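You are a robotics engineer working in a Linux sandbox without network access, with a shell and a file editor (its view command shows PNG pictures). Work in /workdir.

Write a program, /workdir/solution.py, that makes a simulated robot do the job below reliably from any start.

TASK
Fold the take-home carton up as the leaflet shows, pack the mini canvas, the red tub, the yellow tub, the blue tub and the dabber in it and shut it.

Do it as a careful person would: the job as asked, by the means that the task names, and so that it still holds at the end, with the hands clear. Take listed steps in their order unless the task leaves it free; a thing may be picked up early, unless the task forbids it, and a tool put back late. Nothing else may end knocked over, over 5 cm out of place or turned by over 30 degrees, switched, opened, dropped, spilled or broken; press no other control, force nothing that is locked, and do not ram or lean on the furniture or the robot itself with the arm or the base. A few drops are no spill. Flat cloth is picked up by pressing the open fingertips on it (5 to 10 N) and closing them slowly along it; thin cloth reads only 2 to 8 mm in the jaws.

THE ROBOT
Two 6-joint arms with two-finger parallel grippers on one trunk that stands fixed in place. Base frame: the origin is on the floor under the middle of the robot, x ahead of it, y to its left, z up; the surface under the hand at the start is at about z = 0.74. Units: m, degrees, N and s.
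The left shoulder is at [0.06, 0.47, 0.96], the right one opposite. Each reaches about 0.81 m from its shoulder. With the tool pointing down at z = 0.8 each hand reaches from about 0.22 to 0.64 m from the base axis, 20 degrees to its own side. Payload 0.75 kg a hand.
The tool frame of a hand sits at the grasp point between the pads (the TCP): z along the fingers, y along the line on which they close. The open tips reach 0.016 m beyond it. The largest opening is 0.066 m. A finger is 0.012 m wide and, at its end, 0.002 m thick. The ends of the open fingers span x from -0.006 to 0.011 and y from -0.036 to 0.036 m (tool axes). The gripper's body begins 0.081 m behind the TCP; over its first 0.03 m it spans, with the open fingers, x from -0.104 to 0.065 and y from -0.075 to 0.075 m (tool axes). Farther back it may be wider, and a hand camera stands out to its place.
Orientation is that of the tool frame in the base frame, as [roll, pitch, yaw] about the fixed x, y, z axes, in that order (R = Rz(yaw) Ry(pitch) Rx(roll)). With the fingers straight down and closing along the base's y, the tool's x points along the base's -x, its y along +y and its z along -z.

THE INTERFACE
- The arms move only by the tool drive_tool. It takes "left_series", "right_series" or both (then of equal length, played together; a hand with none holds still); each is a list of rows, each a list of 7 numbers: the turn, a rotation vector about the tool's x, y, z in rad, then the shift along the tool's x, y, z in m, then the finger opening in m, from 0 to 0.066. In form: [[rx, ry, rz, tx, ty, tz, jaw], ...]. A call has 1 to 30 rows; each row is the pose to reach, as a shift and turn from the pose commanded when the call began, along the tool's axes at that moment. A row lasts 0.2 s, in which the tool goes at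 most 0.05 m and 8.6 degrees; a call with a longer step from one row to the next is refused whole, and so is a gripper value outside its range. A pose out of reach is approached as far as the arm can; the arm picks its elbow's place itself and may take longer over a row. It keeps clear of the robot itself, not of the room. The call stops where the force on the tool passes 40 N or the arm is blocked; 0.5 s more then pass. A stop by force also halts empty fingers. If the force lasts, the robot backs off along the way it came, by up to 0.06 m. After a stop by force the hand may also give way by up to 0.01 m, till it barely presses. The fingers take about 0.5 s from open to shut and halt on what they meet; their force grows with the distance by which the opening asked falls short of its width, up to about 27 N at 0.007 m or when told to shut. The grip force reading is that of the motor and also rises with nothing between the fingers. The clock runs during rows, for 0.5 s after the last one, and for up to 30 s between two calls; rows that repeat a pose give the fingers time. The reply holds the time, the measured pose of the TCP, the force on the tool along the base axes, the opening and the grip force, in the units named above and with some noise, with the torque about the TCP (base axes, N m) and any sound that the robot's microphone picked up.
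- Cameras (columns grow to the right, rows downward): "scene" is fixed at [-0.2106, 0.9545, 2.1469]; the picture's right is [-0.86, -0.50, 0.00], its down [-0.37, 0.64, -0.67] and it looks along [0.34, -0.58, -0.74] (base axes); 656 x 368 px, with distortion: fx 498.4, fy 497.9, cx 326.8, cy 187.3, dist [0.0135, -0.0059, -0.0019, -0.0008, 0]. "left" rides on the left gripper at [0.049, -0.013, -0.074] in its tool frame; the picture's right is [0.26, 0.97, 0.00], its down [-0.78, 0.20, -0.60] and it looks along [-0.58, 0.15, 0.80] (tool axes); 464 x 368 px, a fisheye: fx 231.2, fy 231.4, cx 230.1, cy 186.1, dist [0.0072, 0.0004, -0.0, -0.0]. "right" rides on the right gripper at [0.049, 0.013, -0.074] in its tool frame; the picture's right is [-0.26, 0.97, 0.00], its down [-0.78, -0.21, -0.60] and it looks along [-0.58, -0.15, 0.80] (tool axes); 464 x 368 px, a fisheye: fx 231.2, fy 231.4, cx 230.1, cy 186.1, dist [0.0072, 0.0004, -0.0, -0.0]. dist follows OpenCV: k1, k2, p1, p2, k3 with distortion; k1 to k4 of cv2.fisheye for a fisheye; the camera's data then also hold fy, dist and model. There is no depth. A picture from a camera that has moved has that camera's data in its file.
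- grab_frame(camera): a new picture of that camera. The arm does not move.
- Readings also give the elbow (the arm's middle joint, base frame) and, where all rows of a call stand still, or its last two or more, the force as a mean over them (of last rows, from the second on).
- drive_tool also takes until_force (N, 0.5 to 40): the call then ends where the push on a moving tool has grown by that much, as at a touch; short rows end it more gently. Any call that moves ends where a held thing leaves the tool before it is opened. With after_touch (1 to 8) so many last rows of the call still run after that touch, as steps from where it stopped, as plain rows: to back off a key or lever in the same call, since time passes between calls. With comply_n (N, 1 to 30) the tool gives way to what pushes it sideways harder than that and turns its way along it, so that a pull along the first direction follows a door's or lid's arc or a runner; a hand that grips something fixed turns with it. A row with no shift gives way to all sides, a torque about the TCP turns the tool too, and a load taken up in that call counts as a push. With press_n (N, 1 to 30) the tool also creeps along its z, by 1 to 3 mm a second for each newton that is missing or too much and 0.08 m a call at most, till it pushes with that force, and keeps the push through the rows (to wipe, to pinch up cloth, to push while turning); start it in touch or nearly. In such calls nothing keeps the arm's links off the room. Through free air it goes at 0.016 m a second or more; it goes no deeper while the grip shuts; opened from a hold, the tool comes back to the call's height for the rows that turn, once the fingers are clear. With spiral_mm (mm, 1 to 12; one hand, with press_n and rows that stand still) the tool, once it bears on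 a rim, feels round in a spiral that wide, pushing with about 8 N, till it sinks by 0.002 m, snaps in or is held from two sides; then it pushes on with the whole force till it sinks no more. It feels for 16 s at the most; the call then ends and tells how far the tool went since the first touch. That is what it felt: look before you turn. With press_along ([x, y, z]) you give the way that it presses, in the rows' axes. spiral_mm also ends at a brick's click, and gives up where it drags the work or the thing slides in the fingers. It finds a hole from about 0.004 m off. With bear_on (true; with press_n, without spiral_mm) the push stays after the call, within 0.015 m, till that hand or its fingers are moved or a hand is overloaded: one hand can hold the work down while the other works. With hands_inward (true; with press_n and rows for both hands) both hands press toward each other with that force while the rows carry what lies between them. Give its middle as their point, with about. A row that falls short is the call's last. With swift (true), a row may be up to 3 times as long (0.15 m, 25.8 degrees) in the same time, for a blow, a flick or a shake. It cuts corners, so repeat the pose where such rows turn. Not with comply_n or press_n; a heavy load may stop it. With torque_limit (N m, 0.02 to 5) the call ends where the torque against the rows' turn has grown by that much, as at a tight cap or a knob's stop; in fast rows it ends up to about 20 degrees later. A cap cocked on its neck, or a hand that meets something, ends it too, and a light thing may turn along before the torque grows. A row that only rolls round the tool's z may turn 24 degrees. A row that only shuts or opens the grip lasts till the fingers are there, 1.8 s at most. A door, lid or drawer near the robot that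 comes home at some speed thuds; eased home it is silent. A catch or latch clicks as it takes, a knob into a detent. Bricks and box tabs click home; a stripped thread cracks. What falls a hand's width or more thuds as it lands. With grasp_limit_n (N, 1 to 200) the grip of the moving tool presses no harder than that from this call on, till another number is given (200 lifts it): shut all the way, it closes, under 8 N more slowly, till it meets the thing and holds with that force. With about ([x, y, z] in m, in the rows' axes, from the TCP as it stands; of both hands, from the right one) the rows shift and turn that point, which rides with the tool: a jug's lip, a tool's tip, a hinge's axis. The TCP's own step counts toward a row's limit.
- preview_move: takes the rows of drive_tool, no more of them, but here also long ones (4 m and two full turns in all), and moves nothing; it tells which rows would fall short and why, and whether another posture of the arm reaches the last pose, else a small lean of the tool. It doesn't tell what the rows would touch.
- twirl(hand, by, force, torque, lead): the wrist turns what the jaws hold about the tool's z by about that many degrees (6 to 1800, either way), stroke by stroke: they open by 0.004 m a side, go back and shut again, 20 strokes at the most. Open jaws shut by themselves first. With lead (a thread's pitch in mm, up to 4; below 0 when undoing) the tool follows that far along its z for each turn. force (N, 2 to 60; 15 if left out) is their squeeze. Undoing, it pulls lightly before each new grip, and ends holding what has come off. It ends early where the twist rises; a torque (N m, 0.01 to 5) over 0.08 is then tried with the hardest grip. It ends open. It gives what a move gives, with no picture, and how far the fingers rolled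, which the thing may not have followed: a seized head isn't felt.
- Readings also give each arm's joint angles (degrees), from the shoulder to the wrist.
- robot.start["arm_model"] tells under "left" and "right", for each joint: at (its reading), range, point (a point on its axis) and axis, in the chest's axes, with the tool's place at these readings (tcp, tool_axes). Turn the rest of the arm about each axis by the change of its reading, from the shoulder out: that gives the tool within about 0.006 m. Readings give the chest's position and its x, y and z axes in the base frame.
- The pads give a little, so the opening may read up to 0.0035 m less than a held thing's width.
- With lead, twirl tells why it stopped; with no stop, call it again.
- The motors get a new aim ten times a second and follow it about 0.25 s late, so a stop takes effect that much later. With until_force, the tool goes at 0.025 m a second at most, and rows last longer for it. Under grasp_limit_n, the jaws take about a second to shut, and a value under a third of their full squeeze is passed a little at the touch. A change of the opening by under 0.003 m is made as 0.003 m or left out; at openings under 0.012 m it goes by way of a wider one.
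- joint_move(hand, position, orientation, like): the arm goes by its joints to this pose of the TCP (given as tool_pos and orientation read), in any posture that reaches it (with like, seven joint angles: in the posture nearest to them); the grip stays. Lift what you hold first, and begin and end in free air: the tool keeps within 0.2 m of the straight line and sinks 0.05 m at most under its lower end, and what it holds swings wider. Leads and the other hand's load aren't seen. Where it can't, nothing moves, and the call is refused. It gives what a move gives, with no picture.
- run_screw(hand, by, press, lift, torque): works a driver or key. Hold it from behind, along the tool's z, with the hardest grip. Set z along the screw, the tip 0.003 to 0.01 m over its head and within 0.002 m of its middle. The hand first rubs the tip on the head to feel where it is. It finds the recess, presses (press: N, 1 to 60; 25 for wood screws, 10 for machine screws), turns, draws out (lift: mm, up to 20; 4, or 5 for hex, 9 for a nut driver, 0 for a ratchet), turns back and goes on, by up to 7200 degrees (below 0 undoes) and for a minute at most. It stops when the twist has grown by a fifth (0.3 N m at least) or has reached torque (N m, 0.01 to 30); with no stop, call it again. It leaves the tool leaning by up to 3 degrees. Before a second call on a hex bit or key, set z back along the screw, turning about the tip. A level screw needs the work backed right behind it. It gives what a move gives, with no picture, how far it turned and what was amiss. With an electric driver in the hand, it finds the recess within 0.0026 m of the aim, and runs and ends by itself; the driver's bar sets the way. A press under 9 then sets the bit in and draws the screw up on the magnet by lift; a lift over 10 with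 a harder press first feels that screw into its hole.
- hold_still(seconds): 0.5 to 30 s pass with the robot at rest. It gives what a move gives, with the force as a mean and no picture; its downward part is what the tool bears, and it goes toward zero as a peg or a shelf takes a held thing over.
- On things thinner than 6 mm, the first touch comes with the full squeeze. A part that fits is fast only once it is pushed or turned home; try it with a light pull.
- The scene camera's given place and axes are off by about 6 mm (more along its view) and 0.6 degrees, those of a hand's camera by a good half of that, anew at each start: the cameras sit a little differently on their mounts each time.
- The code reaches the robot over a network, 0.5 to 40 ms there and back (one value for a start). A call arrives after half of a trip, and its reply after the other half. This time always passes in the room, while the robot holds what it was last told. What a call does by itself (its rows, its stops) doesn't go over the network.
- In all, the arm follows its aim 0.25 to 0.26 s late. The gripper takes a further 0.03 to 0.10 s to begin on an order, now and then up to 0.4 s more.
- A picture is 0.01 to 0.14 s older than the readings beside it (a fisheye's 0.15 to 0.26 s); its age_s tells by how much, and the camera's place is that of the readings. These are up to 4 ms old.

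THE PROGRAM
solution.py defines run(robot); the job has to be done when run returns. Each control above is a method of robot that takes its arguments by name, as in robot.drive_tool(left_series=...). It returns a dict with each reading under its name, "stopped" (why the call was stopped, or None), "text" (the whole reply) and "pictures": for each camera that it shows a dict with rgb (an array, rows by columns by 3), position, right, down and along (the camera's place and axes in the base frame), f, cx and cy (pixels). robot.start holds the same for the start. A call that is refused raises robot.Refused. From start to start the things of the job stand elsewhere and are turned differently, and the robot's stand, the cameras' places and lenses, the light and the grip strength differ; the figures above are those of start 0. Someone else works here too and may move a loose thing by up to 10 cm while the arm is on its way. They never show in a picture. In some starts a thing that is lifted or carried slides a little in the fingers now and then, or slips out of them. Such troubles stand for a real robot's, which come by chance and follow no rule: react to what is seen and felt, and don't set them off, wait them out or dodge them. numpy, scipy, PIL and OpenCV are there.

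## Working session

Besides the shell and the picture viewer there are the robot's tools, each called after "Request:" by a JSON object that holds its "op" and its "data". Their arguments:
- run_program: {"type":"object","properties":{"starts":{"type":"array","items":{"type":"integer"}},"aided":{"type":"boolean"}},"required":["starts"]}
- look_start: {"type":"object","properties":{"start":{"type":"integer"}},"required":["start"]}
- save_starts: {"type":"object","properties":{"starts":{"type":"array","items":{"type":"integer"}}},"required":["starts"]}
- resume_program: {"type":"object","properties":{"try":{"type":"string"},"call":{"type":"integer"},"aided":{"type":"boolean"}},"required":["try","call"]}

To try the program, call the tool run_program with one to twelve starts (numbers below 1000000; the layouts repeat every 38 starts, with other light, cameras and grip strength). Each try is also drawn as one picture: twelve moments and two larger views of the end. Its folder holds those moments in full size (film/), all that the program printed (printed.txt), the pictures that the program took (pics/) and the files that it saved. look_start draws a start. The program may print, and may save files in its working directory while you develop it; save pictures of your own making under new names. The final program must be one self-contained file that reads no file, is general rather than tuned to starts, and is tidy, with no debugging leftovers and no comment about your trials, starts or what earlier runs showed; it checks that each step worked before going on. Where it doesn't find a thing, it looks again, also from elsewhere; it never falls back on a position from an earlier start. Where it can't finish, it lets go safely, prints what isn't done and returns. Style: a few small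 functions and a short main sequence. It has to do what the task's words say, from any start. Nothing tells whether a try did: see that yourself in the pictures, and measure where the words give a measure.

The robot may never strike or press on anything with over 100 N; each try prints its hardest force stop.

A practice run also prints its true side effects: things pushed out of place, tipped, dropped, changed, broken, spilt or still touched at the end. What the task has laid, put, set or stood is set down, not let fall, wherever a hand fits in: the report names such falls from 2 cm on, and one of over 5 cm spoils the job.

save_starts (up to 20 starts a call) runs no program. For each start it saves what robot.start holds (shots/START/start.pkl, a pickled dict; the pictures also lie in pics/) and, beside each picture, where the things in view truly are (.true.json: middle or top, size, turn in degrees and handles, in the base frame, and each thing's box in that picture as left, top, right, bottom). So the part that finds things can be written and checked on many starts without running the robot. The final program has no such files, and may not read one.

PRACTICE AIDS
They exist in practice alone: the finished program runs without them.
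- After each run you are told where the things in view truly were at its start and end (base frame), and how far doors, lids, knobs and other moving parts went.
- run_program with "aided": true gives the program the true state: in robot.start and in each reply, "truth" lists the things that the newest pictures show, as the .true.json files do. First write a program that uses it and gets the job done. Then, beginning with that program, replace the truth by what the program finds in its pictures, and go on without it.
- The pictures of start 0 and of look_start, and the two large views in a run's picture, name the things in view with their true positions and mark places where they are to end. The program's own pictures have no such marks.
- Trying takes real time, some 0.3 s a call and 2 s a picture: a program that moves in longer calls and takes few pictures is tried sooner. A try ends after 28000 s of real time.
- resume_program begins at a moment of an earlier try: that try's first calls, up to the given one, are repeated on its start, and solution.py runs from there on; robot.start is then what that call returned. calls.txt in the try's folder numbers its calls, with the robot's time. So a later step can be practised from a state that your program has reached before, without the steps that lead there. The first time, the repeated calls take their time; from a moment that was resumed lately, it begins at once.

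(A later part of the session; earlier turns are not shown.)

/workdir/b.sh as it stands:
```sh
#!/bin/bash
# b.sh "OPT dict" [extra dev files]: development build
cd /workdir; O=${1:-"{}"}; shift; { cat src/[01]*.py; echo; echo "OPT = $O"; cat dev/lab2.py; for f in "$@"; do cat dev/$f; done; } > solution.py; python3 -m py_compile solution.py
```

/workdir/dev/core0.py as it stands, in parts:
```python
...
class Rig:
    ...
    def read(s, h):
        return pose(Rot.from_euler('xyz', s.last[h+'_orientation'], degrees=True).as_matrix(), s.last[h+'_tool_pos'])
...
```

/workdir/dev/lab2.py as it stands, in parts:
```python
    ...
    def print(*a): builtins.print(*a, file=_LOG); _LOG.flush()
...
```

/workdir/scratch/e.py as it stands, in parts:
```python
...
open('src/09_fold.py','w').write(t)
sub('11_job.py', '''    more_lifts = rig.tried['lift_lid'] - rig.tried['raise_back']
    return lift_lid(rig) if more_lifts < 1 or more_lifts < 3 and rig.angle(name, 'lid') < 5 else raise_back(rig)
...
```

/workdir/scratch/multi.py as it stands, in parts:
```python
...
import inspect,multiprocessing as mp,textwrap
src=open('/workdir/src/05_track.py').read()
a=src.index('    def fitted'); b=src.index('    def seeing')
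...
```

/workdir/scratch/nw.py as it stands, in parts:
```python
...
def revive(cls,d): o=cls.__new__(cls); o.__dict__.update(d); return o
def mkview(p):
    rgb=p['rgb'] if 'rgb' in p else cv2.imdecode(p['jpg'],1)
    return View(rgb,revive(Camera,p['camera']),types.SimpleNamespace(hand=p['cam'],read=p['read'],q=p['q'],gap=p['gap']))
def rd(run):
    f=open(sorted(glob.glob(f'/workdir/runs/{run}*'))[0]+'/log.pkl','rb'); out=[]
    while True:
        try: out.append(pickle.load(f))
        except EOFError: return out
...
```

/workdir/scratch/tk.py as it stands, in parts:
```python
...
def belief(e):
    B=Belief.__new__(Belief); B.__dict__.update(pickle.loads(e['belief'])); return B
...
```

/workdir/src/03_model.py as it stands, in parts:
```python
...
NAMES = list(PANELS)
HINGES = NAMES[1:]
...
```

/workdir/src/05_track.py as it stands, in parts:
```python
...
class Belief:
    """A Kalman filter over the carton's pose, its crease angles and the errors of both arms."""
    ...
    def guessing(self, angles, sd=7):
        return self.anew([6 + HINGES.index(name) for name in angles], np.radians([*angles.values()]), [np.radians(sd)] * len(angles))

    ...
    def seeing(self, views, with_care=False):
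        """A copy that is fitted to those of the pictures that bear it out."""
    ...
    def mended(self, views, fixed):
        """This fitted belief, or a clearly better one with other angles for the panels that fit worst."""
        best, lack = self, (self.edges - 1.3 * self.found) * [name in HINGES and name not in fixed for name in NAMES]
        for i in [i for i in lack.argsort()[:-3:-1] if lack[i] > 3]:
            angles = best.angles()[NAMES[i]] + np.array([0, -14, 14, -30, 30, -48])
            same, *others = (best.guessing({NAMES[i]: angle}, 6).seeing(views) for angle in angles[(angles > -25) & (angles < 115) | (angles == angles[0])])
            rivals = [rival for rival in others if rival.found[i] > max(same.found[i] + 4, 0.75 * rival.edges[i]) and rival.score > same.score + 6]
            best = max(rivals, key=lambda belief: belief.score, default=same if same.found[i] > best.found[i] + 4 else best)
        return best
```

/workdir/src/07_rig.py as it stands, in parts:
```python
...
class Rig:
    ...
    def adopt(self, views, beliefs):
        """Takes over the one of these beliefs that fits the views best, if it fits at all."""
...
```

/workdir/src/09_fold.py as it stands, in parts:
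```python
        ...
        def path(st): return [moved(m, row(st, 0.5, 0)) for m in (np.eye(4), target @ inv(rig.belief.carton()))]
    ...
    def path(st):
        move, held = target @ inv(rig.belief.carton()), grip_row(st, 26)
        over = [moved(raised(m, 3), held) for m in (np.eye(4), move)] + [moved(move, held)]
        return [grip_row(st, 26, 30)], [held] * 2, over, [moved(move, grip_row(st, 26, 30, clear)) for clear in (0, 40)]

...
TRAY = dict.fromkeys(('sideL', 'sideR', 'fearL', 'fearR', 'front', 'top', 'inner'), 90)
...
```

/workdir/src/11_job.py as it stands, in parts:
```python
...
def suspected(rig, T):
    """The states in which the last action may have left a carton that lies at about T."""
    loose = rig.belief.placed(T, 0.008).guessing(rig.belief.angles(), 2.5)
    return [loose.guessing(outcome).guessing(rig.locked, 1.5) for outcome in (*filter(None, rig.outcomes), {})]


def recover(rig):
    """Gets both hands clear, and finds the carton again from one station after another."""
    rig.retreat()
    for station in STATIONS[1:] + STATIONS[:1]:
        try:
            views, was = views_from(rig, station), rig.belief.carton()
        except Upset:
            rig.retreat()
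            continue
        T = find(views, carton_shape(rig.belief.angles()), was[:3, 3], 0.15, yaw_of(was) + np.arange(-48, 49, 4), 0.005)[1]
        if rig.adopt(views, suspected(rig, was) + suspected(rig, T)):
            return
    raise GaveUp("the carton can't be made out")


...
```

```bash
cd /workdir && cat > scratch/mend3.py <<'E'
exec(open('/workdir/scratch/nw.py').read())
def mended2(self, views, fixed):
        best, lack = self, (self.edges - 1.3 * self.found) * [name in HINGES and name not in fixed for name in NAMES]
        for i in [i for i in lack.argsort()[:-3:-1] if lack[i] > 3]:
            angles = best.angles()[NAMES[i]] + np.array([0, -14, 14, -30, 30, -48, 60, 90])
            guesses = [{NAMES[i]: angle} for angle in angles if -25 < angle < 115 or angle == angles[0]]
            guesses += [dict(front=front, top=top, inner=2) for front in (12, 32, 52) for top in (5, 28, 55, 80) if NAMES[i] == 'inner']
            same, *others = (best.guessing(guess, 6).seeing(views) for guess in guesses)
            rivals = [rival for rival in others if rival.found[i] > max(same.found[i] + 4, 0.75 * rival.edges[i]) and rival.score > same.score + 6]
            best = max(rivals, key=lambda belief: belief.score, default=same if same.found[i] > best.found[i] + 4 else best)
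        return best
def grown(d):
    if len(d['x']) == 50: return d
    b = Belief(); at = [*range(20), *range(26, 35), *range(41, 50)]; b.x[at] = d['x']; b.P[np.ix_(at, at)] = d['P']; return dict(d, x=b.x, P=b.P)
cases={'056_start82':(378,390,407,418),'057_start80':(298,312),'063_start66':(304,316,329,342),'056_start87':(450,),'063_start119':(204,),'063_start61':(219,237),'063_start63':(181,),'058_start25':(164,),'063_start64':(54,)}
if sys.argv[1]=='all':
    cases={os.path.basename(d):None for d in sorted(glob.glob('/workdir/runs/063_start*'))[int(sys.argv[2])::2]}
for run,ns in cases.items():
  for e in rd(run):
    if e['tag']!='look': continue
    if (e['n'] in ns) if ns else (len(e['pics'])==2 and e['pics'][0]['cam']=='left' and e['n']>10):
        vs=[mkview(p) for p in e['pics']]
        best=max((revive(Belief,grown(b)) for b in e['beliefs']),key=lambda b:b.seeing(vs).score).seeing(vs,True)
        a=best.angles(); fixed=TRAY if a['inner']>75 and a['front']>80 else {}
        def err(B): return {n:round(B.angles()[n]-e['truth'][n]['now']) for n in HINGES if n in e['truth'] and abs(B.angles()[n]-e['truth'][n]['now'])>12}
        t=time.time(); m2=mended2(best,vs,fixed); t=time.time()-t
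        if ns: print(run,e['n'],err(best),'old',err(best.mended(vs,fixed)),'new',err(m2),round(t,1),{n:(round(x),round(y)) for n,x,y in zip(NAMES,best.edges,best.found) if x-1.3*y>2},flush=True)
        elif err(best)!=err(m2): print(run,e['n'],err(best),'old',err(best.mended(vs,fixed)),'new',err(m2),round(t,1),flush=True)
E
python3 scratch/mend3.py some
```

```text
056_start82 378 {'front': -38, 'inner': -84, 'fearL': -13, 'sideR': -13, 'fearR': -15} old {'front': -38, 'inner': -84, 'fearL': -13, 'sideR': -13, 'fearR': -15} new {'front': -38, 'inner': -84, 'fearL': -13, 'sideR': -13, 'fearR': -15} 2.9 {'front': (20, 10), 'top': (8, 0), 'inner': (44, 29)}
056_start82 390 {'inner': -41, 'sideR': -13, 'fearR': -13} old {'inner': -40, 'sideR': -13, 'fearR': -14} new {'inner': -40, 'sideR': -13, 'fearR': -14} 2.8 {'front': (16, 2), 'inner': (25, 15), 'bearL': (27, 19), 'fearR': (13, 7)}
056_start82 407 {'top': 26, 'inner': -19} old {'top': 26, 'inner': -19} new {'top': 26, 'inner': -19} 0.7 {'fearR': (7, 1)}
056_start82 418 {'top': 24, 'inner': -21} old {'top': 24, 'inner': -21} new {'top': 24, 'inner': -21} 0.7 {'fearR': (5, 1)}
057_start80 298 {'top': 35} old {'top': 35} new {'top': -14} 2.9 {'front': (25, 17), 'top': (7, 2), 'inner': (34, 3), 'bearL': (29, 20)}
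057_start80 312 {'top': 40} old {'top': 40} new {} 1.5 {'inner': (27, 2), 'lid': (5, 1), 'bearL': (22, 6)}
063_start66 304 {'top': 28} old {'top': 28} new {'top': -15} 3.1 {'inner': (30, 3), 'bearL': (24, 16)}
063_start66 316 {'front': 18, 'top': 34} old {'front': 18, 'top': 34} new {'front': 18, 'top': 34} 0.6 {'front': (23, 16), 'top': (7, 3), 'bearL': (21, 13)}
063_start66 329 {'front': 18, 'top': 33} old {'front': 18, 'top': 33} new {'front': 18, 'top': 33} 1.5 {'front': (23, 15), 'top': (7, 3), 'fearL': (9, 4), 'bearL': (20, 13)}
063_start66 342 {'top': 35} old {'top': 35} new {} 3.0 {'front': (24, 16), 'inner': (29, 2), 'sideL': (29, 20), 'bearL': (20, 12)}
056_start87 450 {'wingL': -33} old {} new {} 0.9 {'base': (13, 8), 'back': (6, 0), 'lid': (41, 29), 'wingL': (65, 28)}
056_start87 450 {'wingL': -34} old {} new {} 0.9 {'base': (13, 8), 'back': (6, 0), 'lid': (40, 29), 'wingL': (65, 29)}
063_start119 204 {'bearR': -94} old {'bearR': -94} new {} 1.5 {'top': (10, 3), 'bearR': (20, 10)}
063_start61 219 {} old {} new {} 0.0 {'top': (8, 4)}
063_start61 237 {'bearR': -97} old {'bearR': -97} new {'bearR': -97} 1.4 {'top': (9, 4), 'bearR': (23, 8)}
063_start63 181 {} old {} new {} 0.7 {'top': (10, 5)}
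058_start25 164 {'fearR': -82} old {'fearR': -82} new {'fearR': -82} 0.7 {'fearR': (14, 6)}
063_start64 54 {'sideR': 60} old {} new {} 1.4 {'base': (86, 62), 'sideR': (56, 35), 'fearR': (8, 4), 'bearR': (3, 0)}
```

```bash
cd /workdir && (timeout 560 python3 scratch/mend3.py all 0 > scratch/m0.txt & timeout 560 python3 scratch/mend3.py all 1 > scratch/m1.txt; wait); cat scratch/m0.txt scratch/m1.txt
```

```text
063_start59 200 {'bearR': -93} old {'bearR': -93} new {} 0.8
063_start62 135 {'fearL': -14, 'bearL': -13} old {'bearL': -13} new {'bearL': -13} 1.5
063_start119 204 {'bearR': -94} old {'bearR': -94} new {} 1.5
063_start119 207 {'bearR': -94} old {'bearR': -94} new {} 0.7
063_start125 117 {'fearR': -12} old {} new {} 1.4
063_start125 135 {'fearL': -13, 'bearL': -13} old {'bearL': -13} new {'bearL': -13} 1.3
063_start61 222 {'bearR': -92} old {'bearR': -92} new {} 0.7
063_start63 184 {'bearR': -93} old {'bearR': -93} new {} 0.8
063_start66 304 {'top': 28} old {'top': 28} new {'top': -15} 4.2
063_start66 342 {'top': 35} old {'top': 35} new {} 3.9
```

```bash
cd /workdir && python3 - <<'E'
import sys; sys.path.insert(0,'scratch'); from ed import sub
sub('05_track.py',"""            angles = best.angles()[NAMES[i]] + np.array([0, -14, 14, -30, 30, -48])
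            same, *others = (best.guessing({NAMES[i]: angle}, 6).seeing(views) for angle in angles[(angles > -25) & (angles < 115) | (angles == angles[0])])
""","""            name, angle = NAMES[i], best.angles()[NAMES[i]]
            guesses = [{name: angle + more} for more in (0, -14, 14, -30, 30, -48, 60, 90) if -25 < angle + more < 115 or not more]
            guesses += [dict(front=front, top=top, inner=2) for front in (12, 32, 52) for top in (5, 28, 55, 80) if name == 'inner']
            same, *others = (best.guessing(guess, 6).seeing(views) for guess in guesses)
""")
sub('11_job.py',"""        if rig.adopt(views, suspected(rig, was) + suspected(rig, T)):
            return
""","""        if rig.adopt(views, suspected(rig, was) + suspected(rig, T)):
            rig.belief = rig.belief.mended(views, rig.locked)
            return
""")
E
./b.sh "dict(log=1,until=2600)"
```

```text
(no output)
```

Request:
{"op": "run_program", "data": {"starts": [152,153,158,180,165,166,167,168,169,170,171,172], "aided": true}}

```text
start 152: the program ran to its end; ended at 844 s after 653 calls; force stops 0; side effects: none; picture: runs/064_start152/film.png
truly, at the start (base frame, m): take-home carton middle [0.484, -0.184, 0.741], turned 19.0 degrees; mini canvas middle [0.512, -0.541, 0.754], turned -134.0 degrees; take-home carton inside top [0.483, -0.182, 0.743], turned 19.0 degrees; red tub middle [0.449, 0.401, 0.756], turned -155.0 degrees; yellow tub middle [0.479, 0.336, 0.756], turned -115.0 degrees; blue tub middle [0.51, 0.27, 0.756], turned -75.0 degrees; dabber middle [0.433, -0.458, 0.754], turned -44.0 degrees; take-home carton wall top middle [0.531, -0.324, 0.741], turned to -0.0 degrees (shut 90.0, open 0.0); take-home carton inner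 wall middle [0.539, -0.35, 0.741], turned to 0.0 degrees (shut 90.0, open 0.0); take-home carton front wall middle [0.522, -0.298, 0.741], turned to -0.0 degrees (shut 90.0, open 0.0); take-home carton left front ear middle [0.413, -0.337, 0.741], turned to -0.0 degrees (shut 90.0, open 0.0); take-home carton lid flap middle [0.373, 0.145, 0.741], turned to 0.0 degrees (shut 90.0, open 0.0); take-home carton left lid wing middle [0.307, 0.01, 0.741], turned to 0.0 degrees (shut 90.0, open 0.0); take-home carton lid middle [0.408, 0.04, 0.741], turned to 0.0 degrees (shut 90.0, open 0.0); canvas board middle [0.469, -0.5, 0.749], turned -134.0 degrees; take-home carton left side middle [0.374, -0.221, 0.741], turned to 0.0 degrees (shut 90.0, open 0.0)
truly, at the end (base frame, m): take-home carton middle [0.371, -0.092, 0.741], turned 2.0 degrees; take-home carton inside top [0.371, -0.09, 0.743], turned 2.0 degrees; take-home carton wall top middle [0.374, -0.185, 0.79], turned to 81.5 degrees (shut 90.0, open 0.0); take-home carton front wall middle [0.374, -0.188, 0.766], turned to 89.5 degrees (shut 90.0, open 0.0); take-home carton inner wall middle [0.374, -0.181, 0.767], turned to 97.6 degrees (shut 90.0, open 0.0); tub board middle [0.49, 0.332, 0.749], turned -155.0 degrees; take-home carton lid middle [0.371, -0.085, 0.786], turned to 93.9 degrees (shut 90.0, open 0.0); take-home carton left side middle [0.279, -0.095, 0.766], turned to 89.5 degrees (shut 90.0, open 0.0); take-home carton left lid wing middle [0.285, -0.09, 0.767], turned to 94.4 degrees (shut 90.0, open 0.0); canvas board middle [0.465, -0.496, 0.749], turned -134.0 degrees; take-home carton right side middle [0.463, -0.089, 0.766], turned to 89.5 degrees (shut 90.0, open 0.0); take-home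 carton left back ear middle [0.303, -0.001, 0.766], turned to 90.5 degrees (shut 90.0, open 0.0); take-home carton back wall middle [0.368, 0.006, 0.766], turned to 88.1 degrees (shut 90.0, open 0.0)
truly, parts that move: take-home carton wall top turns from 90 (shut) to 0 (open) degrees: -0 at the start, -0 to 100.8 on the way, 81.5 at the end; take-home carton inner wall turns from 90 (shut) to 0 (open) degrees: 0 at the start, 0 to 104.5 on the way, 97.6 at the end; take-home carton front wall turns from 90 (shut) to 0 (open) degrees: -0 at the start, -0 to 93.5 on the way, 89.5 at the end; take-home carton left front ear turns from 90 (shut) to 0 (open) degrees: -0 at the start, -13 to 139 on the way, 89.6 at the end; take-home carton lid flap turns from 90 (shut) to 0 (open) degrees: 0 at the start, 0 to 120.3 on the way, 86 at the end; take-home carton left lid wing turns from 90 (shut) to 0 (open) degrees: 0 at the start, 0 to 172 on the way, 94.4 at the end; take-home carton lid turns from 90 (shut) to 0 (open) degrees: 0 at the start, -2 to 93.9 on the way, 93.9 at the end; take-home carton left side turns from 90 (shut) to 0 (open) degrees: 0 at the start, 0 to 140.7 on the way, 89.5 at the end

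start 153: the program ran to its end; ended at 898 s after 708 calls; force stops 0; side effects: none; picture: runs/064_start153/film.png
truly, at the start (base frame, m): take-home carton middle [0.439, -0.062, 0.741], turned 16.0 degrees; mini canvas middle [0.466, -0.38, 0.754], turned 76.0 degrees; take-home carton inside top [0.439, -0.06, 0.743], turned 16.0 degrees; red tub middle [0.318, 0.373, 0.756], turned -61.0 degrees; yellow tub middle [0.381, 0.409, 0.756], turned -21.0 degrees; blue tub middle [0.443, 0.444, 0.756], turned 19.0 degrees; dabber middle [0.576, -0.412, 0.754], turned 166.0 degrees; take-home carton lid middle [0.376, 0.166, 0.741], turned to 0.0 degrees (shut 90.0, open 0.0); take-home carton lid flap middle [0.346, 0.273, 0.741], turned to 0.0 degrees (shut 90.0, open 0.0); take-home carton left lid wing middle [0.273, 0.141, 0.741], turned to 0.0 degrees (shut 90.0, open 0.0); take-home carton left side middle [0.328, -0.093, 0.741], turned to 0.0 degrees (shut 90.0, open 0.0); take-home carton right lid wing middle [0.477, 0.197, 0.741], turned to 0.0 degrees (shut 90.0, open 0.0); take-home carton left back ear middle [0.296, 0.023, 0.741], turned to 0.0 degrees (shut 90.0, open 0.0); take-home carton back wall middle [0.407, 0.055, 0.741], turned to -0.0 degrees (shut 90.0, open 0.0); take-home carton right back ear middle [0.518, 0.085, 0.741], turned to 0.0 degrees (shut 90.0, open 0.0); take-home carton left front ear middle [0.361, -0.211, 0.741], turned to -0.0 degrees (shut 90.0, open 0.0)
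truly, at the end (base frame, m): take-home carton inside top [0.386, -0.08, 0.743], turned 2.0 degrees; take-home carton wall top middle [0.39, -0.175, 0.79], turned to 80.8 degrees (shut 90.0, open 0.0); tub board middle [0.384, 0.42, 0.749], turned -61.0 degrees; take-home carton front wall middle [0.39, -0.179, 0.766], turned to 89.5 degrees (shut 90.0, open 0.0); take-home carton inner wall middle [0.39, -0.172, 0.767], turned to 98.3 degrees (shut 90.0, open 0.0); canvas board middle [0.524, -0.394, 0.749], turned 76.0 degrees; take-home carton left side middle [0.295, -0.085, 0.766], turned to 89.6 degrees (shut 90.0, open 0.0); take-home carton lid middle [0.386, -0.075, 0.786], turned to 94.5 degrees (shut 90.0, open 0.0); take-home carton left lid wing middle [0.301, -0.081, 0.767], turned to 94.4 degrees (shut 90.0, open 0.0); take-home carton right side middle [0.478, -0.079, 0.766], turned to 89.6 degrees (shut 90.0, open 0.0); take-home carton back wall middle [0.383, 0.016, 0.766], turned to 87.5 degrees (shut 90.0, open 0.0); take-home carton left back ear middle [0.318, 0.009, 0.766], turned to 89.7 degrees (shut 90.0, open 0.0)
truly, parts that move: take-home carton lid turns from 90 (shut) to 0 (open) degrees: 0 at the start, -2 to 94.5 on the way, 94.5 at the end; take-home carton lid flap turns from 90 (shut) to 0 (open) degrees: 0 at the start, 0 to 119.9 on the way, 85.2 at the end; take-home carton left lid wing turns from 90 (shut) to 0 (open) degrees: 0 at the start, 0 to 172 on the way, 94.4 at the end; take-home carton left side turns from 90 (shut) to 0 (open) degrees: 0 at the start, 0 to 139.7 on the way, 89.6 at the end; take-home carton right lid wing turns from 90 (shut) to 0 (open) degrees: 0 at the start, 0 to 172 on the way, 95.5 at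 the end; take-home carton left back ear turns from 90 (shut) to 0 (open) degrees: 0 at the start, -10.8 to 172 on the way, 89.7 at the end; take-home carton back wall turns from 90 (shut) to 0 (open) degrees: -0 at the start, -1.1 to 90.8 on the way, 87.5 at the end; take-home carton right back ear turns from 90 (shut) to 0 (open) degrees: 0 at the start, -6.5 to 172 on the way, 89.7 at the end

start 158: the program ran to its end; ended at 866 s after 681 calls; force stops 0; side effects: none; picture: runs/064_start158/film.png
truly, at the start (base frame, m): take-home carton middle [0.449, -0.066, 0.741], turned -17.0 degrees; mini canvas middle [0.516, -0.457, 0.754], turned 175.0 degrees; take-home carton inside top [0.449, -0.064, 0.743], turned -17.0 degrees; red tub middle [0.5, 0.515, 0.756], turned 167.0 degrees; yellow tub middle [0.483, 0.445, 0.756], turned -153.0 degrees; blue tub middle [0.467, 0.375, 0.756], turned -113.0 degrees; dabber middle [0.531, -0.343, 0.754], turned -95.0 degrees; take-home carton left lid wing middle [0.419, 0.194, 0.741], turned to 0.0 degrees (shut 90.0, open 0.0); take-home carton left back ear middle [0.374, 0.083, 0.741], turned to 0.0 degrees (shut 90.0, open 0.0); take-home carton lid middle [0.519, 0.16, 0.741], turned to 0.0 degrees (shut 90.0, open 0.0); take-home carton lid flap middle [0.552, 0.266, 0.741], turned to 0.0 degrees (shut 90.0, open 0.0); take-home carton back wall middle [0.485, 0.049, 0.741], turned to -0.0 degrees (shut 90.0, open 0.0); take-home carton left front ear middle [0.302, -0.149, 0.741], turned to -0.0 degrees (shut 90.0, open 0.0); take-home carton left side middle [0.338, -0.032, 0.741], turned to 0.0 degrees (shut 90.0, open 0.0); tub board middle [0.489, 0.436, 0.749], turned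 167.0 degrees; take-home carton right lid wing middle [0.621, 0.131, 0.741], turned to 0.0 degrees (shut 90.0, open 0.0)
truly, at the end (base frame, m): take-home carton middle [0.387, -0.094, 0.741], turned 0.0 degrees; take-home carton inside top [0.387, -0.092, 0.743], turned 0.0 degrees; take-home carton wall top middle [0.386, -0.187, 0.79], turned to 80.4 degrees (shut 90.0, open 0.0); take-home carton left front ear middle [0.324, -0.187, 0.766], turned to 89.6 degrees (shut 90.0, open 0.0); take-home carton front wall middle [0.386, -0.19, 0.766], turned to 89.5 degrees (shut 90.0, open 0.0); take-home carton inner wall middle [0.386, -0.183, 0.767], turned to 98.6 degrees (shut 90.0, open 0.0); tub board middle [0.489, 0.436, 0.749], turned 167.0 degrees; canvas board middle [0.521, -0.398, 0.749], turned 175.0 degrees; take-home carton lid middle [0.387, -0.087, 0.786], turned to 93.5 degrees (shut 90.0, open 0.0); take-home carton left side middle [0.295, -0.093, 0.766], turned to 89.5 degrees (shut 90.0, open 0.0); take-home carton left lid wing middle [0.301, -0.089, 0.767], turned to 94.4 degrees (shut 90.0, open 0.0); take-home carton right side middle [0.479, -0.094, 0.766], turned to 89.5 degrees (shut 90.0, open 0.0); take-home carton left back ear middle [0.323, 0.0, 0.766], turned to 91.1 degrees (shut 90.0, open 0.0); take-home carton back wall middle [0.388, 0.004, 0.766], turned to 88.6 degrees (shut 90.0, open 0.0)
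truly, parts that move: take-home carton left lid wing turns from 90 (shut) to 0 (open) degrees: 0 at the start, 0 to 172 on the way, 94.4 at the end; take-home carton left back ear turns from 90 (shut) to 0 (open) degrees: 0 at the start, -12.2 to 172 on the way, 91.1 at the end; take-home carton lid turns from 90 (shut) to 0 (open) degrees: 0 at the start, -2.1 to 93.5 on the way, 93.5 at the end; take-home carton lid flap turns from 90 (shut) to 0 (open) degrees: 0 at the start, 0 to 120.8 on the way, 86.5 at the end; take-home carton back wall turns from 90 (shut) to 0 (open) degrees: -0 at the start, -0.6 to 90.9 on the way, 88.6 at the end; take-home carton left front ear turns from 90 (shut) to 0 (open) degrees: -0 at the start, -12.2 to 136.6 on the way, 89.6 at the end; take-home carton left side turns from 90 (shut) to 0 (open) degrees: 0 at the start, 0 to 140.4 on the way, 89.5 at the end; take-home carton right lid wing turns from 90 (shut) to 0 (open) degrees: 0 at the start, 0 to 172 on the way, 95.8 at the end

start 180: the program ran to its end; ended at 957 s after 723 calls; force stops 0; side effects: none; picture: runs/064_start180/film.png
truly, at the start (base frame, m): take-home carton middle [0.491, -0.017, 0.741], turned -10.0 degrees; mini canvas middle [0.537, -0.352, 0.754], turned -14.0 degrees; take-home carton inside top [0.491, -0.015, 0.743], turned -10.0 degrees; red tub middle [0.44, 0.443, 0.756], turned -104.0 degrees; yellow tub middle [0.51, 0.426, 0.756], turned -64.0 degrees; blue tub middle [0.58, 0.409, 0.756], turned -24.0 degrees; dabber middle [0.504, -0.462, 0.754], turned 76.0 degrees; take-home carton left front ear middle [0.355, -0.116, 0.741], turned to -0.0 degrees (shut 90.0, open 0.0); take-home carton left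 side middle [0.377, 0.004, 0.741], turned to 0.0 degrees (shut 90.0, open 0.0); take-home carton front wall middle [0.469, -0.135, 0.741], turned to -0.0 degrees (shut 90.0, open 0.0); take-home carton wall top middle [0.464, -0.162, 0.741], turned to -0.0 degrees (shut 90.0, open 0.0); take-home carton inner wall middle [0.459, -0.189, 0.741], turned to 0.0 degrees (shut 90.0, open 0.0); take-home carton left lid wing middle [0.43, 0.238, 0.741], turned to 0.0 degrees (shut 90.0, open 0.0); take-home carton left back ear middle [0.399, 0.122, 0.741], turned to 0.0 degrees (shut 90.0, open 0.0); take-home carton lid middle [0.533, 0.216, 0.741], turned to 0.0 degrees (shut 90.0, open 0.0); take-home carton back wall middle [0.512, 0.102, 0.741], turned to -0.0 degrees (shut 90.0, open 0.0)
truly, at the end (base frame, m): take-home carton inside top [0.424, -0.099, 0.743], turned 10.0 degrees; take-home carton wall top middle [0.442, -0.193, 0.79], turned to 84.4 degrees (shut 90.0, open 0.0); take-home carton front wall middle [0.442, -0.196, 0.766], turned to 89.4 degrees (shut 90.0, open 0.0); take-home carton inner wall middle [0.441, -0.189, 0.767], turned to 94.7 degrees (shut 90.0, open 0.0); take-home carton left side middle [0.334, -0.118, 0.766], turned to 89.5 degrees (shut 90.0, open 0.0); take-home carton left lid wing middle [0.34, -0.112, 0.768], turned to 94.1 degrees (shut 90.0, open 0.0); canvas board middle [0.522, -0.41, 0.749], turned -14.0 degrees; take-home carton lid middle [0.423, -0.094, 0.787], turned to 94.0 degrees (shut 90.0, open 0.0); tub board middle [0.519, 0.432, 0.749], turned -104.0 degrees; take-home carton left back ear middle [0.344, -0.021, 0.766], turned to 89.4 degrees (shut 90.0, open 0.0); take-home carton right side middle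 [0.515, -0.085, 0.766], turned to 89.6 degrees (shut 90.0, open 0.0); take-home carton back wall middle [0.407, -0.005, 0.766], turned to 87.5 degrees (shut 90.0, open 0.0)
truly, parts that move: take-home carton left front ear turns from 90 (shut) to 0 (open) degrees: -0 at the start, -12.1 to 136.7 on the way, 89.6 at the end; take-home carton left side turns from 90 (shut) to 0 (open) degrees: 0 at the start, -0.2 to 140.3 on the way, 89.5 at the end; take-home carton front wall turns from 90 (shut) to 0 (open) degrees: -0 at the start, -0 to 93.5 on the way, 89.4 at the end; take-home carton wall top turns from 90 (shut) to 0 (open) degrees: -0 at the start, -0 to 101.9 on the way, 84.4 at the end; take-home carton inner wall turns from 90 (shut) to 0 (open) degrees: 0 at the start, -1.4 to 101.4 on the way, 94.7 at the end; take-home carton left lid wing turns from 90 (shut) to 0 (open) degrees: 0 at the start, -0.4 to 172 on the way, 94.1 at the end; take-home carton left back ear turns from 90 (shut) to 0 (open) degrees: 0 at the start, -12.1 to 172 on the way, 89.4 at the end; take-home carton lid turns from 90 (shut) to 0 (open) degrees: 0 at the start, -2.2 to 94 on the way, 94 at the end

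start 165: the program ran to its end; ended at 825 s after 657 calls; force stops 0; side effects: none; picture: runs/064_start165/film.png
truly, at the start (base frame, m): take-home carton middle [0.433, -0.133, 0.741], turned 15.0 degrees; mini canvas middle [0.462, -0.443, 0.754], turned -117.0 degrees; take-home carton inside top [0.433, -0.131, 0.743], turned 15.0 degrees; red tub middle [0.326, 0.466, 0.756], turned -173.0 degrees; yellow tub middle [0.335, 0.395, 0.756], turned -133.0 degrees; blue tub middle [0.344, 0.323, 0.756], turned -93.0 degrees; dabber middle [0.362, -0.386, 0.754], turned -27.0 degrees; take-home carton lid middle [0.372, 0.096, 0.741], turned to 0.0 degrees (shut 90.0, open 0.0); take-home carton lid flap middle [0.344, 0.203, 0.741], turned to 0.0 degrees (shut 90.0, open 0.0); take-home carton left lid wing middle [0.269, 0.072, 0.741], turned to 0.0 degrees (shut 90.0, open 0.0); take-home carton left side middle [0.321, -0.162, 0.741], turned to 0.0 degrees (shut 90.0, open 0.0); take-home carton right lid wing middle [0.474, 0.126, 0.741], turned to 0.0 degrees (shut 90.0, open 0.0); take-home carton back wall middle [0.402, -0.016, 0.741], turned to -0.0 degrees (shut 90.0, open 0.0); take-home carton left front ear middle [0.353, -0.281, 0.741], turned to -0.0 degrees (shut 90.0, open 0.0); take-home carton left back ear middle [0.29, -0.046, 0.741], turned to 0.0 degrees (shut 90.0, open 0.0); take-home carton front wall middle [0.464, -0.249, 0.741], turned to -0.0 degrees (shut 90.0, open 0.0)
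truly, at the end (base frame, m): take-home carton middle [0.381, -0.114, 0.741], turned 3.0 degrees; take-home carton inside top [0.381, -0.112, 0.743], turned 3.0 degrees; take-home carton wall top middle [0.386, -0.208, 0.79], turned to 82.0 degrees (shut 90.0, open 0.0); tub board middle [0.344, 0.389, 0.749], turned -173.0 degrees; take-home carton left front ear middle [0.323, -0.21, 0.766], turned to 89.6 degrees (shut 90.0, open 0.0); take-home carton front wall middle [0.386, -0.211, 0.766], turned to 89.5 degrees (shut 90.0, open 0.0); take-home carton inner wall middle [0.385, -0.204, 0.767], turned to 97.0 degrees (shut 90.0, open 0.0); canvas board middle [0.409, -0.416, 0.749], turned -117.0 degrees; take-home carton lid middle [0.381, -0.108, 0.786], turned to 93.1 degrees (shut 90.0, open 0.0); take-home carton left side middle [0.29, -0.118, 0.766], turned to 89.5 degrees (shut 90.0, open 0.0); take-home carton left lid wing middle [0.296, -0.115, 0.767], turned to 93.8 degrees (shut 90.0, open 0.0); take-home carton right side middle [0.473, -0.11, 0.766], turned to 89.5 degrees (shut 90.0, open 0.0); take-home carton left back ear middle [0.313, -0.025, 0.766], turned to 91.6 degrees (shut 90.0, open 0.0); take-home carton back wall middle [0.377, -0.017, 0.766], turned to 89.0 degrees (shut 90.0, open 0.0)
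truly, parts that move: take-home carton lid turns from 90 (shut) to 0 (open) degrees: 0 at the start, -1.9 to 93.1 on the way, 93.1 at the end; take-home carton lid flap turns from 90 (shut) to 0 (open) degrees: 0 at the start, 0 to 119.2 on the way, 86.9 at the end; take-home carton left lid wing turns from 90 (shut) to 0 (open) degrees: 0 at the start, -0.1 to 172 on the way, 93.8 at the end; take-home carton left side turns from 90 (shut) to 0 (open) degrees: 0 at the start, 0 to 141.6 on the way, 89.5 at the end; take-home carton right lid wing turns from 90 (shut) to 0 (open) degrees: 0 at the start, 0 to 172 on the way, 95.8 at the end; take-home carton back wall turns from 90 (shut) to 0 (open) degrees: -0 at the start, -1.2 to 90.7 on the way, 89 at the end; take-home carton left front ear turns from 90 (shut) to 0 (open) degrees: -0 at the start, -14.7 to 137.4 on the way, 89.6 at the end; take-home carton left back ear turns from 90 (shut) to 0 (open) degrees: 0 at the start, -14.7 to 172 on the way, 91.6 at the end

start 166: the program ran to its end; ended at 928 s after 721 calls; force stops 0; side effects: none; picture: runs/064_start166/film.png
truly, at the start (base frame, m): take-home carton middle [0.345, -0.093, 0.741], turned 7.0 degrees; mini canvas middle [0.345, -0.439, 0.754], turned 101.0 degrees; take-home carton inside top [0.344, -0.092, 0.743], turned 7.0 degrees; red tub middle [0.287, 0.366, 0.756], turned -84.0 degrees; yellow tub middle [0.359, 0.374, 0.756], turned -44.0 degrees; blue tub middle [0.43, 0.381, 0.756], turned -4.0 degrees; dabber middle [0.459, -0.423, 0.754], turned -169.0 degrees; take-home carton lid middle [0.315, 0.141, 0.741], turned to 0.0 degrees (shut 90.0, open 0.0); take-home carton right lid wing middle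 [0.419, 0.158, 0.741], turned to 0.0 degrees (shut 90.0, open 0.0); take-home carton left lid wing middle [0.209, 0.131, 0.741], turned to 0.0 degrees (shut 90.0, open 0.0); take-home carton back wall middle [0.329, 0.026, 0.741], turned to -0.0 degrees (shut 90.0, open 0.0); take-home carton lid flap middle [0.301, 0.251, 0.741], turned to 0.0 degrees (shut 90.0, open 0.0); take-home carton front wall middle [0.36, -0.213, 0.741], turned to -0.0 degrees (shut 90.0, open 0.0); take-home carton left side middle [0.23, -0.108, 0.741], turned to 0.0 degrees (shut 90.0, open 0.0); take-home carton right back ear middle [0.444, 0.04, 0.741], turned to 0.0 degrees (shut 90.0, open 0.0); take-home carton left back ear middle [0.215, 0.011, 0.741], turned to 0.0 degrees (shut 90.0, open 0.0)
truly, at the end (base frame, m): take-home carton inside top [0.389, -0.091, 0.743], turned 1.0 degrees; tub board middle [0.366, 0.383, 0.749], turned -84.0 degrees; take-home carton wall top middle [0.391, -0.186, 0.79], turned to 81.0 degrees (shut 90.0, open 0.0); canvas board middle [0.405, -0.428, 0.749], turned 101.0 degrees; take-home carton front wall middle [0.391, -0.189, 0.766], turned to 89.5 degrees (shut 90.0, open 0.0); take-home carton inner wall middle [0.391, -0.182, 0.767], turned to 98.1 degrees (shut 90.0, open 0.0); take-home carton left side middle [0.297, -0.095, 0.766], turned to 89.8 degrees (shut 90.0, open 0.0); take-home carton lid middle [0.389, -0.086, 0.786], turned to 94.1 degrees (shut 90.0, open 0.0); take-home carton left lid wing middle [0.303, -0.09, 0.767], turned to 94.9 degrees (shut 90.0, open 0.0); take-home carton right side middle [0.48, -0.09, 0.766], turned to 89.6 degrees (shut 90.0, open 0.0); take-home carton left back ear middle [0.322,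 -0.002, 0.766], turned to 91.8 degrees (shut 90.0, open 0.0); take-home carton back wall middle [0.386, 0.005, 0.766], turned to 87.9 degrees (shut 90.0, open 0.0)
truly, parts that move: take-home carton lid turns from 90 (shut) to 0 (open) degrees: 0 at the start, -1.2 to 94.1 on the way, 94.1 at the end; take-home carton right lid wing turns from 90 (shut) to 0 (open) degrees: 0 at the start, 0 to 172 on the way, 95.5 at the end; take-home carton left lid wing turns from 90 (shut) to 0 (open) degrees: 0 at the start, 0 to 172 on the way, 94.9 at the end; take-home carton back wall turns from 90 (shut) to 0 (open) degrees: -0 at the start, -0.9 to 90.9 on the way, 87.9 at the end; take-home carton lid flap turns from 90 (shut) to 0 (open) degrees: 0 at the start, 0 to 119.9 on the way, 85.7 at the end; take-home carton front wall turns from 90 (shut) to 0 (open) degrees: -0 at the start, -0.1 to 94.6 on the way, 89.5 at the end; take-home carton left side turns from 90 (shut) to 0 (open) degrees: 0 at the start, 0 to 140.3 on the way, 89.8 at the end; take-home carton right back ear turns from 90 (shut) to 0 (open) degrees: 0 at the start, -4.8 to 172 on the way, 90.4 at the end

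start 167: the program ran to its end; ended at 890 s after 673 calls; force stops 0; side effects: none; picture: runs/064_start167/film.png
truly, at the start (base frame, m): take-home carton middle [0.418, -0.075, 0.741], turned 2.0 degrees; mini canvas middle [0.511, -0.337, 0.754], turned -70.0 degrees; take-home carton inside top [0.418, -0.073, 0.743], turned 2.0 degrees; red tub middle [0.462, 0.522, 0.756], turned 165.0 degrees; yellow tub middle [0.444, 0.453, 0.756], turned -155.0 degrees; blue tub middle [0.426, 0.383, 0.756], turned -115.0 degrees; dabber middle [0.401, -0.372, 0.754], turned 20.0 degrees; take-home carton left side middle [0.303, -0.08, 0.741], turned to 0.0 degrees (shut 90.0, open 0.0); take-home carton left front ear middle [0.308, -0.202, 0.741], turned to -0.0 degrees (shut 90.0, open 0.0); take-home carton front wall middle [0.423, -0.196, 0.741], turned to -0.0 degrees (shut 90.0, open 0.0); take-home carton left back ear middle [0.298, 0.04, 0.741], turned to 0.0 degrees (shut 90.0, open 0.0); take-home carton wall top middle [0.424, -0.223, 0.741], turned to -0.0 degrees (shut 90.0, open 0.0); take-home carton back wall middle [0.413, 0.046, 0.741], turned to -0.0 degrees (shut 90.0, open 0.0); take-home carton inner wall middle [0.425, -0.25, 0.741], turned to 0.0 degrees (shut 90.0, open 0.0); take-home carton right side middle [0.534, -0.07, 0.741], turned to 0.0 degrees (shut 90.0, open 0.0); take-home carton left lid wing middle [0.302, 0.16, 0.741], turned to 0.0 degrees (shut 90.0, open 0.0)
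truly, at the end (base frame, m): take-home carton middle [0.38, -0.093, 0.741], turned 1.0 degrees; take-home carton inside top [0.38, -0.091, 0.743], turned 1.0 degrees; take-home carton wall top middle [0.382, -0.187, 0.79], turned to 81.4 degrees (shut 90.0, open 0.0); take-home carton front wall middle [0.383, -0.19, 0.766], turned to 89.5 degrees (shut 90.0, open 0.0); take-home carton inner wall middle [0.382, -0.183, 0.767], turned to 97.7 degrees (shut 90.0, open 0.0); canvas board middle [0.455, -0.358, 0.749], turned -70.0 degrees; tub board middle [0.45, 0.443, 0.749], turned 165.0 degrees; take-home carton lid middle [0.38, -0.087, 0.786], turned to 93.0 degrees (shut 90.0, open 0.0); take-home carton left side middle [0.289, -0.095, 0.766], turned to 89.5 degrees (shut 90.0, open 0.0); take-home carton left lid wing middle [0.295, -0.092, 0.767], turned to 94.8 degrees (shut 90.0, open 0.0); take-home carton right side middle [0.472, -0.091, 0.766], turned to 89.5 degrees (shut 90.0, open 0.0); take-home carton left back ear middle [0.314, -0.002, 0.766], turned to 91.5 degrees (shut 90.0, open 0.0); take-home carton back wall middle [0.378, 0.004, 0.766], turned to 89.0 degrees (shut 90.0, open 0.0)
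truly, parts that move: take-home carton left side turns from 90 (shut) to 0 (open) degrees: 0 at the start, 0 to 141.9 on the way, 89.5 at the end; take-home carton left front ear turns from 90 (shut) to 0 (open) degrees: -0 at the start, -16 to 135.4 on the way, 89.6 at the end; take-home carton front wall turns from 90 (shut) to 0 (open) degrees: -0 at the start, -0 to 94.3 on the way, 89.5 at the end; take-home carton left back ear turns from 90 (shut) to 0 (open) degrees: 0 at the start, -15.9 to 172 on the way, 91.5 at the end; take-home carton wall top turns from 90 (shut) to 0 (open) degrees: -0 at the start, -0 to 102.6 on the way, 81.4 at the end; take-home carton back wall turns from 90 (shut) to 0 (open) degrees: -0 at the start, -1 to 90.8 on the way, 89 at the end; take-home carton inner wall turns from 90 (shut) to 0 (open) degrees: 0 at the start, 0 to 108.7 on the way, 97.7 at the end; take-home carton right side turns from 90 (shut) to 0 (open) degrees: 0 at the start, 0 to 137.7 on the way, 89.5 at the end

start 168: the program ran to its end; ended at 1050 s after 790 calls; force stops 3, the hardest at 40 N; side effects: none; picture: runs/064_start168/film.png
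truly, at the start (base frame, m): take-home carton middle [0.495, -0.158, 0.741], turned 17.0 degrees; mini canvas middle [0.442, -0.446, 0.754], turned 69.0 degrees; take-home carton inside top [0.494, -0.156, 0.743], turned 17.0 degrees; red tub middle [0.41, 0.275, 0.756], turned -89.0 degrees; yellow tub middle [0.482, 0.277, 0.756], turned -49.0 degrees; blue tub middle [0.554, 0.279, 0.756], turned -9.0 degrees; dabber middle [0.548, -0.492, 0.754], turned 159.0 degrees; take-home carton left lid wing middle [0.324, 0.041, 0.741], turned to 0.0 degrees (shut 90.0, open 0.0); take-home carton lid flap middle [0.394, 0.174, 0.741], turned to 0.0 degrees (shut 90.0, open 0.0); take-home carton lid middle [0.426, 0.068, 0.741], turned to 0.0 degrees (shut 90.0, open 0.0); take-home carton left side middle [0.384, -0.191, 0.741], turned to 0.0 degrees (shut 90.0, open 0.0); take-home carton left back ear middle [0.349, -0.076, 0.741], turned to 0.0 degrees (shut 90.0, open 0.0); take-home carton left front ear middle [0.42, -0.309, 0.741], turned to -0.0 degrees (shut 90.0, open 0.0); take-home carton right lid wing middle [0.526, 0.102, 0.741], turned to 0.0 degrees (shut 90.0, open 0.0); take-home carton back wall middle [0.46, -0.042, 0.741], turned to -0.0 degrees (shut 90.0, open 0.0); take-home carton front wall middle [0.53, -0.273, 0.741], turned to -0.0 degrees (shut 90.0, open 0.0)
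truly, at the end (base frame, m): take-home carton inside top [0.378, -0.102, 0.743], turned 10.0 degrees; take-home carton wall top middle [0.394, -0.196, 0.79], turned to 80.7 degrees (shut 90.0, open 0.0); take-home carton front wall middle [0.395, -0.199, 0.766], turned to 89.5 degrees (shut 90.0, open 0.0); take-home carton inner wall middle [0.394, -0.192, 0.767], turned to 98.4 degrees (shut 90.0, open 0.0); take-home carton lid flap middle [0.393, -0.188, 0.763], turned to 85.6 degrees (shut 90.0, open 0.0); take-home carton left side middle [0.288, -0.119, 0.766], turned to 89.6 degrees (shut 90.0, open 0.0); take-home carton left lid wing middle [0.293, -0.114, 0.767], turned to 94.5 degrees (shut 90.0, open 0.0); tub board middle [0.518, 0.292, 0.749], turned -86.0 degrees; take-home carton lid middle [0.377, -0.097, 0.786], turned to 94.2 degrees (shut 90.0, open 0.0); canvas board middle [0.498, -0.467, 0.749], turned 69.0 degrees; take-home carton right side middle [0.469, -0.088, 0.766], turned to 89.6 degrees (shut 90.0, open 0.0); take-home carton left back ear middle [0.299, -0.023, 0.766], turned to 90.1 degrees (shut 90.0, open 0.0); take-home carton back wall middle [0.362, -0.007, 0.766], turned to 87.8 degrees (shut 90.0, open 0.0)
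truly, parts that move: take-home carton left lid wing turns from 90 (shut) to 0 (open) degrees: 0 at the start, -0.8 to 172 on the way, 94.5 at the end; take-home carton lid flap turns from 90 (shut) to 0 (open) degrees: 0 at the start, 0 to 120 on the way, 85.6 at the end; take-home carton lid turns from 90 (shut) to 0 (open) degrees: 0 at the start, -2.2 to 94.2 on the way, 94.2 at the end; take-home carton left side turns from 90 (shut) to 0 (open) degrees: 0 at the start, -0.3 to 141.2 on the way, 89.6 at the end; take-home carton left back ear turns from 90 (shut) to 0 (open) degrees: 0 at the start, -13.9 to 172 on the way, 90.1 at the end; take-home carton left front ear turns from 90 (shut) to 0 (open) degrees: -0 at the start, -13.9 to 139 on the way, 89.6 at the end; take-home carton right lid wing turns from 90 (shut) to 0 (open) degrees: 0 at the start, 0 to 172 on the way, 95.6 at the end; take-home carton back wall turns from 90 (shut) to 0 (open) degrees: -0 at the start, -1.3 to 90.8 on the way, 87.8 at the end

start 169: the program ran to its end; ended at 914 s after 709 calls; force stops 1, the hardest at 40 N; side effects: none; picture: runs/064_start169/film.png
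truly, at the start (base frame, m): take-home carton middle [0.426, -0.073, 0.741], turned -15.0 degrees; mini canvas middle [0.581, -0.421, 0.754], turned -121.0 degrees; take-home carton inside top [0.426, -0.072, 0.743], turned -15.0 degrees; red tub middle [0.502, 0.498, 0.756], turned 132.0 degrees; yellow tub middle [0.448, 0.45, 0.756], turned 172.0 degrees; blue tub middle [0.395, 0.402, 0.756], turned -148.0 degrees; dabber middle [0.485, -0.358, 0.754], turned -31.0 degrees; take-home carton lid flap middle [0.515, 0.262, 0.741], turned to 0.0 degrees (shut 90.0, open 0.0); tub board middle [0.448, 0.439, 0.749], turned 132.0 degrees; take-home carton left lid wing middle [0.385, 0.185, 0.741], turned to 0.0 degrees (shut 90.0, open 0.0); take-home carton lid middle [0.487, 0.155, 0.741], turned to 0.0 degrees (shut 90.0, open 0.0); take-home carton right lid wing middle [0.59, 0.131, 0.741], turned to 0.0 degrees (shut 90.0, open 0.0); take-home carton left side middle [0.314, -0.044, 0.741], turned to 0.0 degrees (shut 90.0, open 0.0); take-home carton left front ear middle [0.283, -0.162, 0.741], turned to -0.0 degrees (shut 90.0, open 0.0); take-home carton left back ear middle [0.345, 0.073, 0.741], turned to 0.0 degrees (shut 90.0, open 0.0); take-home carton back wall middle [0.457, 0.043, 0.741], turned to -0.0 degrees (shut 90.0, open 0.0)
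truly, at the end (base frame, m): take-home carton middle [0.376, -0.088, 0.741], turned 3.0 degrees; take-home carton inside top [0.376, -0.087, 0.743], turned 3.0 degrees; take-home carton wall top middle [0.38, -0.182, 0.79], turned to 81.6 degrees (shut 90.0, open 0.0); take-home carton left front ear middle [0.318, -0.185, 0.766], turned to 89.6 degrees (shut 90.0, open 0.0); take-home carton front wall middle [0.381, -0.185, 0.766], turned to 89.5 degrees (shut 90.0, open 0.0); take-home carton inner wall middle [0.38, -0.178, 0.767], turned to 97.4 degrees (shut 90.0, open 0.0); tub board middle [0.448, 0.439, 0.749], turned 132.0 degrees; canvas board middle [0.53, -0.391, 0.749], turned -120.0 degrees; take-home carton lid middle [0.376, -0.081, 0.786], turned to 94.5 degrees (shut 90.0, open 0.0); take-home carton left side middle [0.284, -0.093, 0.766], turned to 89.6 degrees (shut 90.0, open 0.0); take-home carton left lid wing middle [0.291, -0.088, 0.767], turned to 95.5 degrees (shut 90.0, open 0.0); take-home carton right side middle [0.468, -0.084, 0.766], turned to 89.6 degrees (shut 90.0, open 0.0); take-home carton back wall middle [0.371, 0.009, 0.766], turned to 87.6 degrees (shut 90.0, open 0.0); take-home carton left back ear middle [0.307, 0.002, 0.766], turned to 89.7 degrees (shut 90.0, open 0.0)
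truly, parts that move: take-home carton lid flap turns from 90 (shut) to 0 (open) degrees: 0 at the start, 0 to 120.3 on the way, 85.2 at the end; take-home carton left lid wing turns from 90 (shut) to 0 (open) degrees: 0 at the start, -0.1 to 172 on the way, 95.5 at the end; take-home carton lid turns from 90 (shut) to 0 (open) degrees: 0 at the start, -2 to 94.5 on the way, 94.5 at the end; take-home carton right lid wing turns from 90 (shut) to 0 (open) degrees: 0 at the start, 0 to 172 on the way, 95.7 at the end; take-home carton left side turns from 90 (shut) to 0 (open) degrees: 0 at the start, 0 to 140.3 on the way, 89.6 at the end; take-home carton left front ear turns from 90 (shut) to 0 (open) degrees: -0 at the start, -12 to 138.4 on the way, 89.6 at the end; take-home carton left back ear turns from 90 (shut) to 0 (open) degrees: 0 at the start, -12 to 172 on the way, 89.7 at the end; take-home carton back wall turns from 90 (shut) to 0 (open) degrees: -0 at the start, -0.8 to 90.8 on the way, 87.6 at the end

start 170: the program ran to its end; ended at 1159 s after 890 calls; force stops 0; side effects: none; picture: runs/064_start170/film.png
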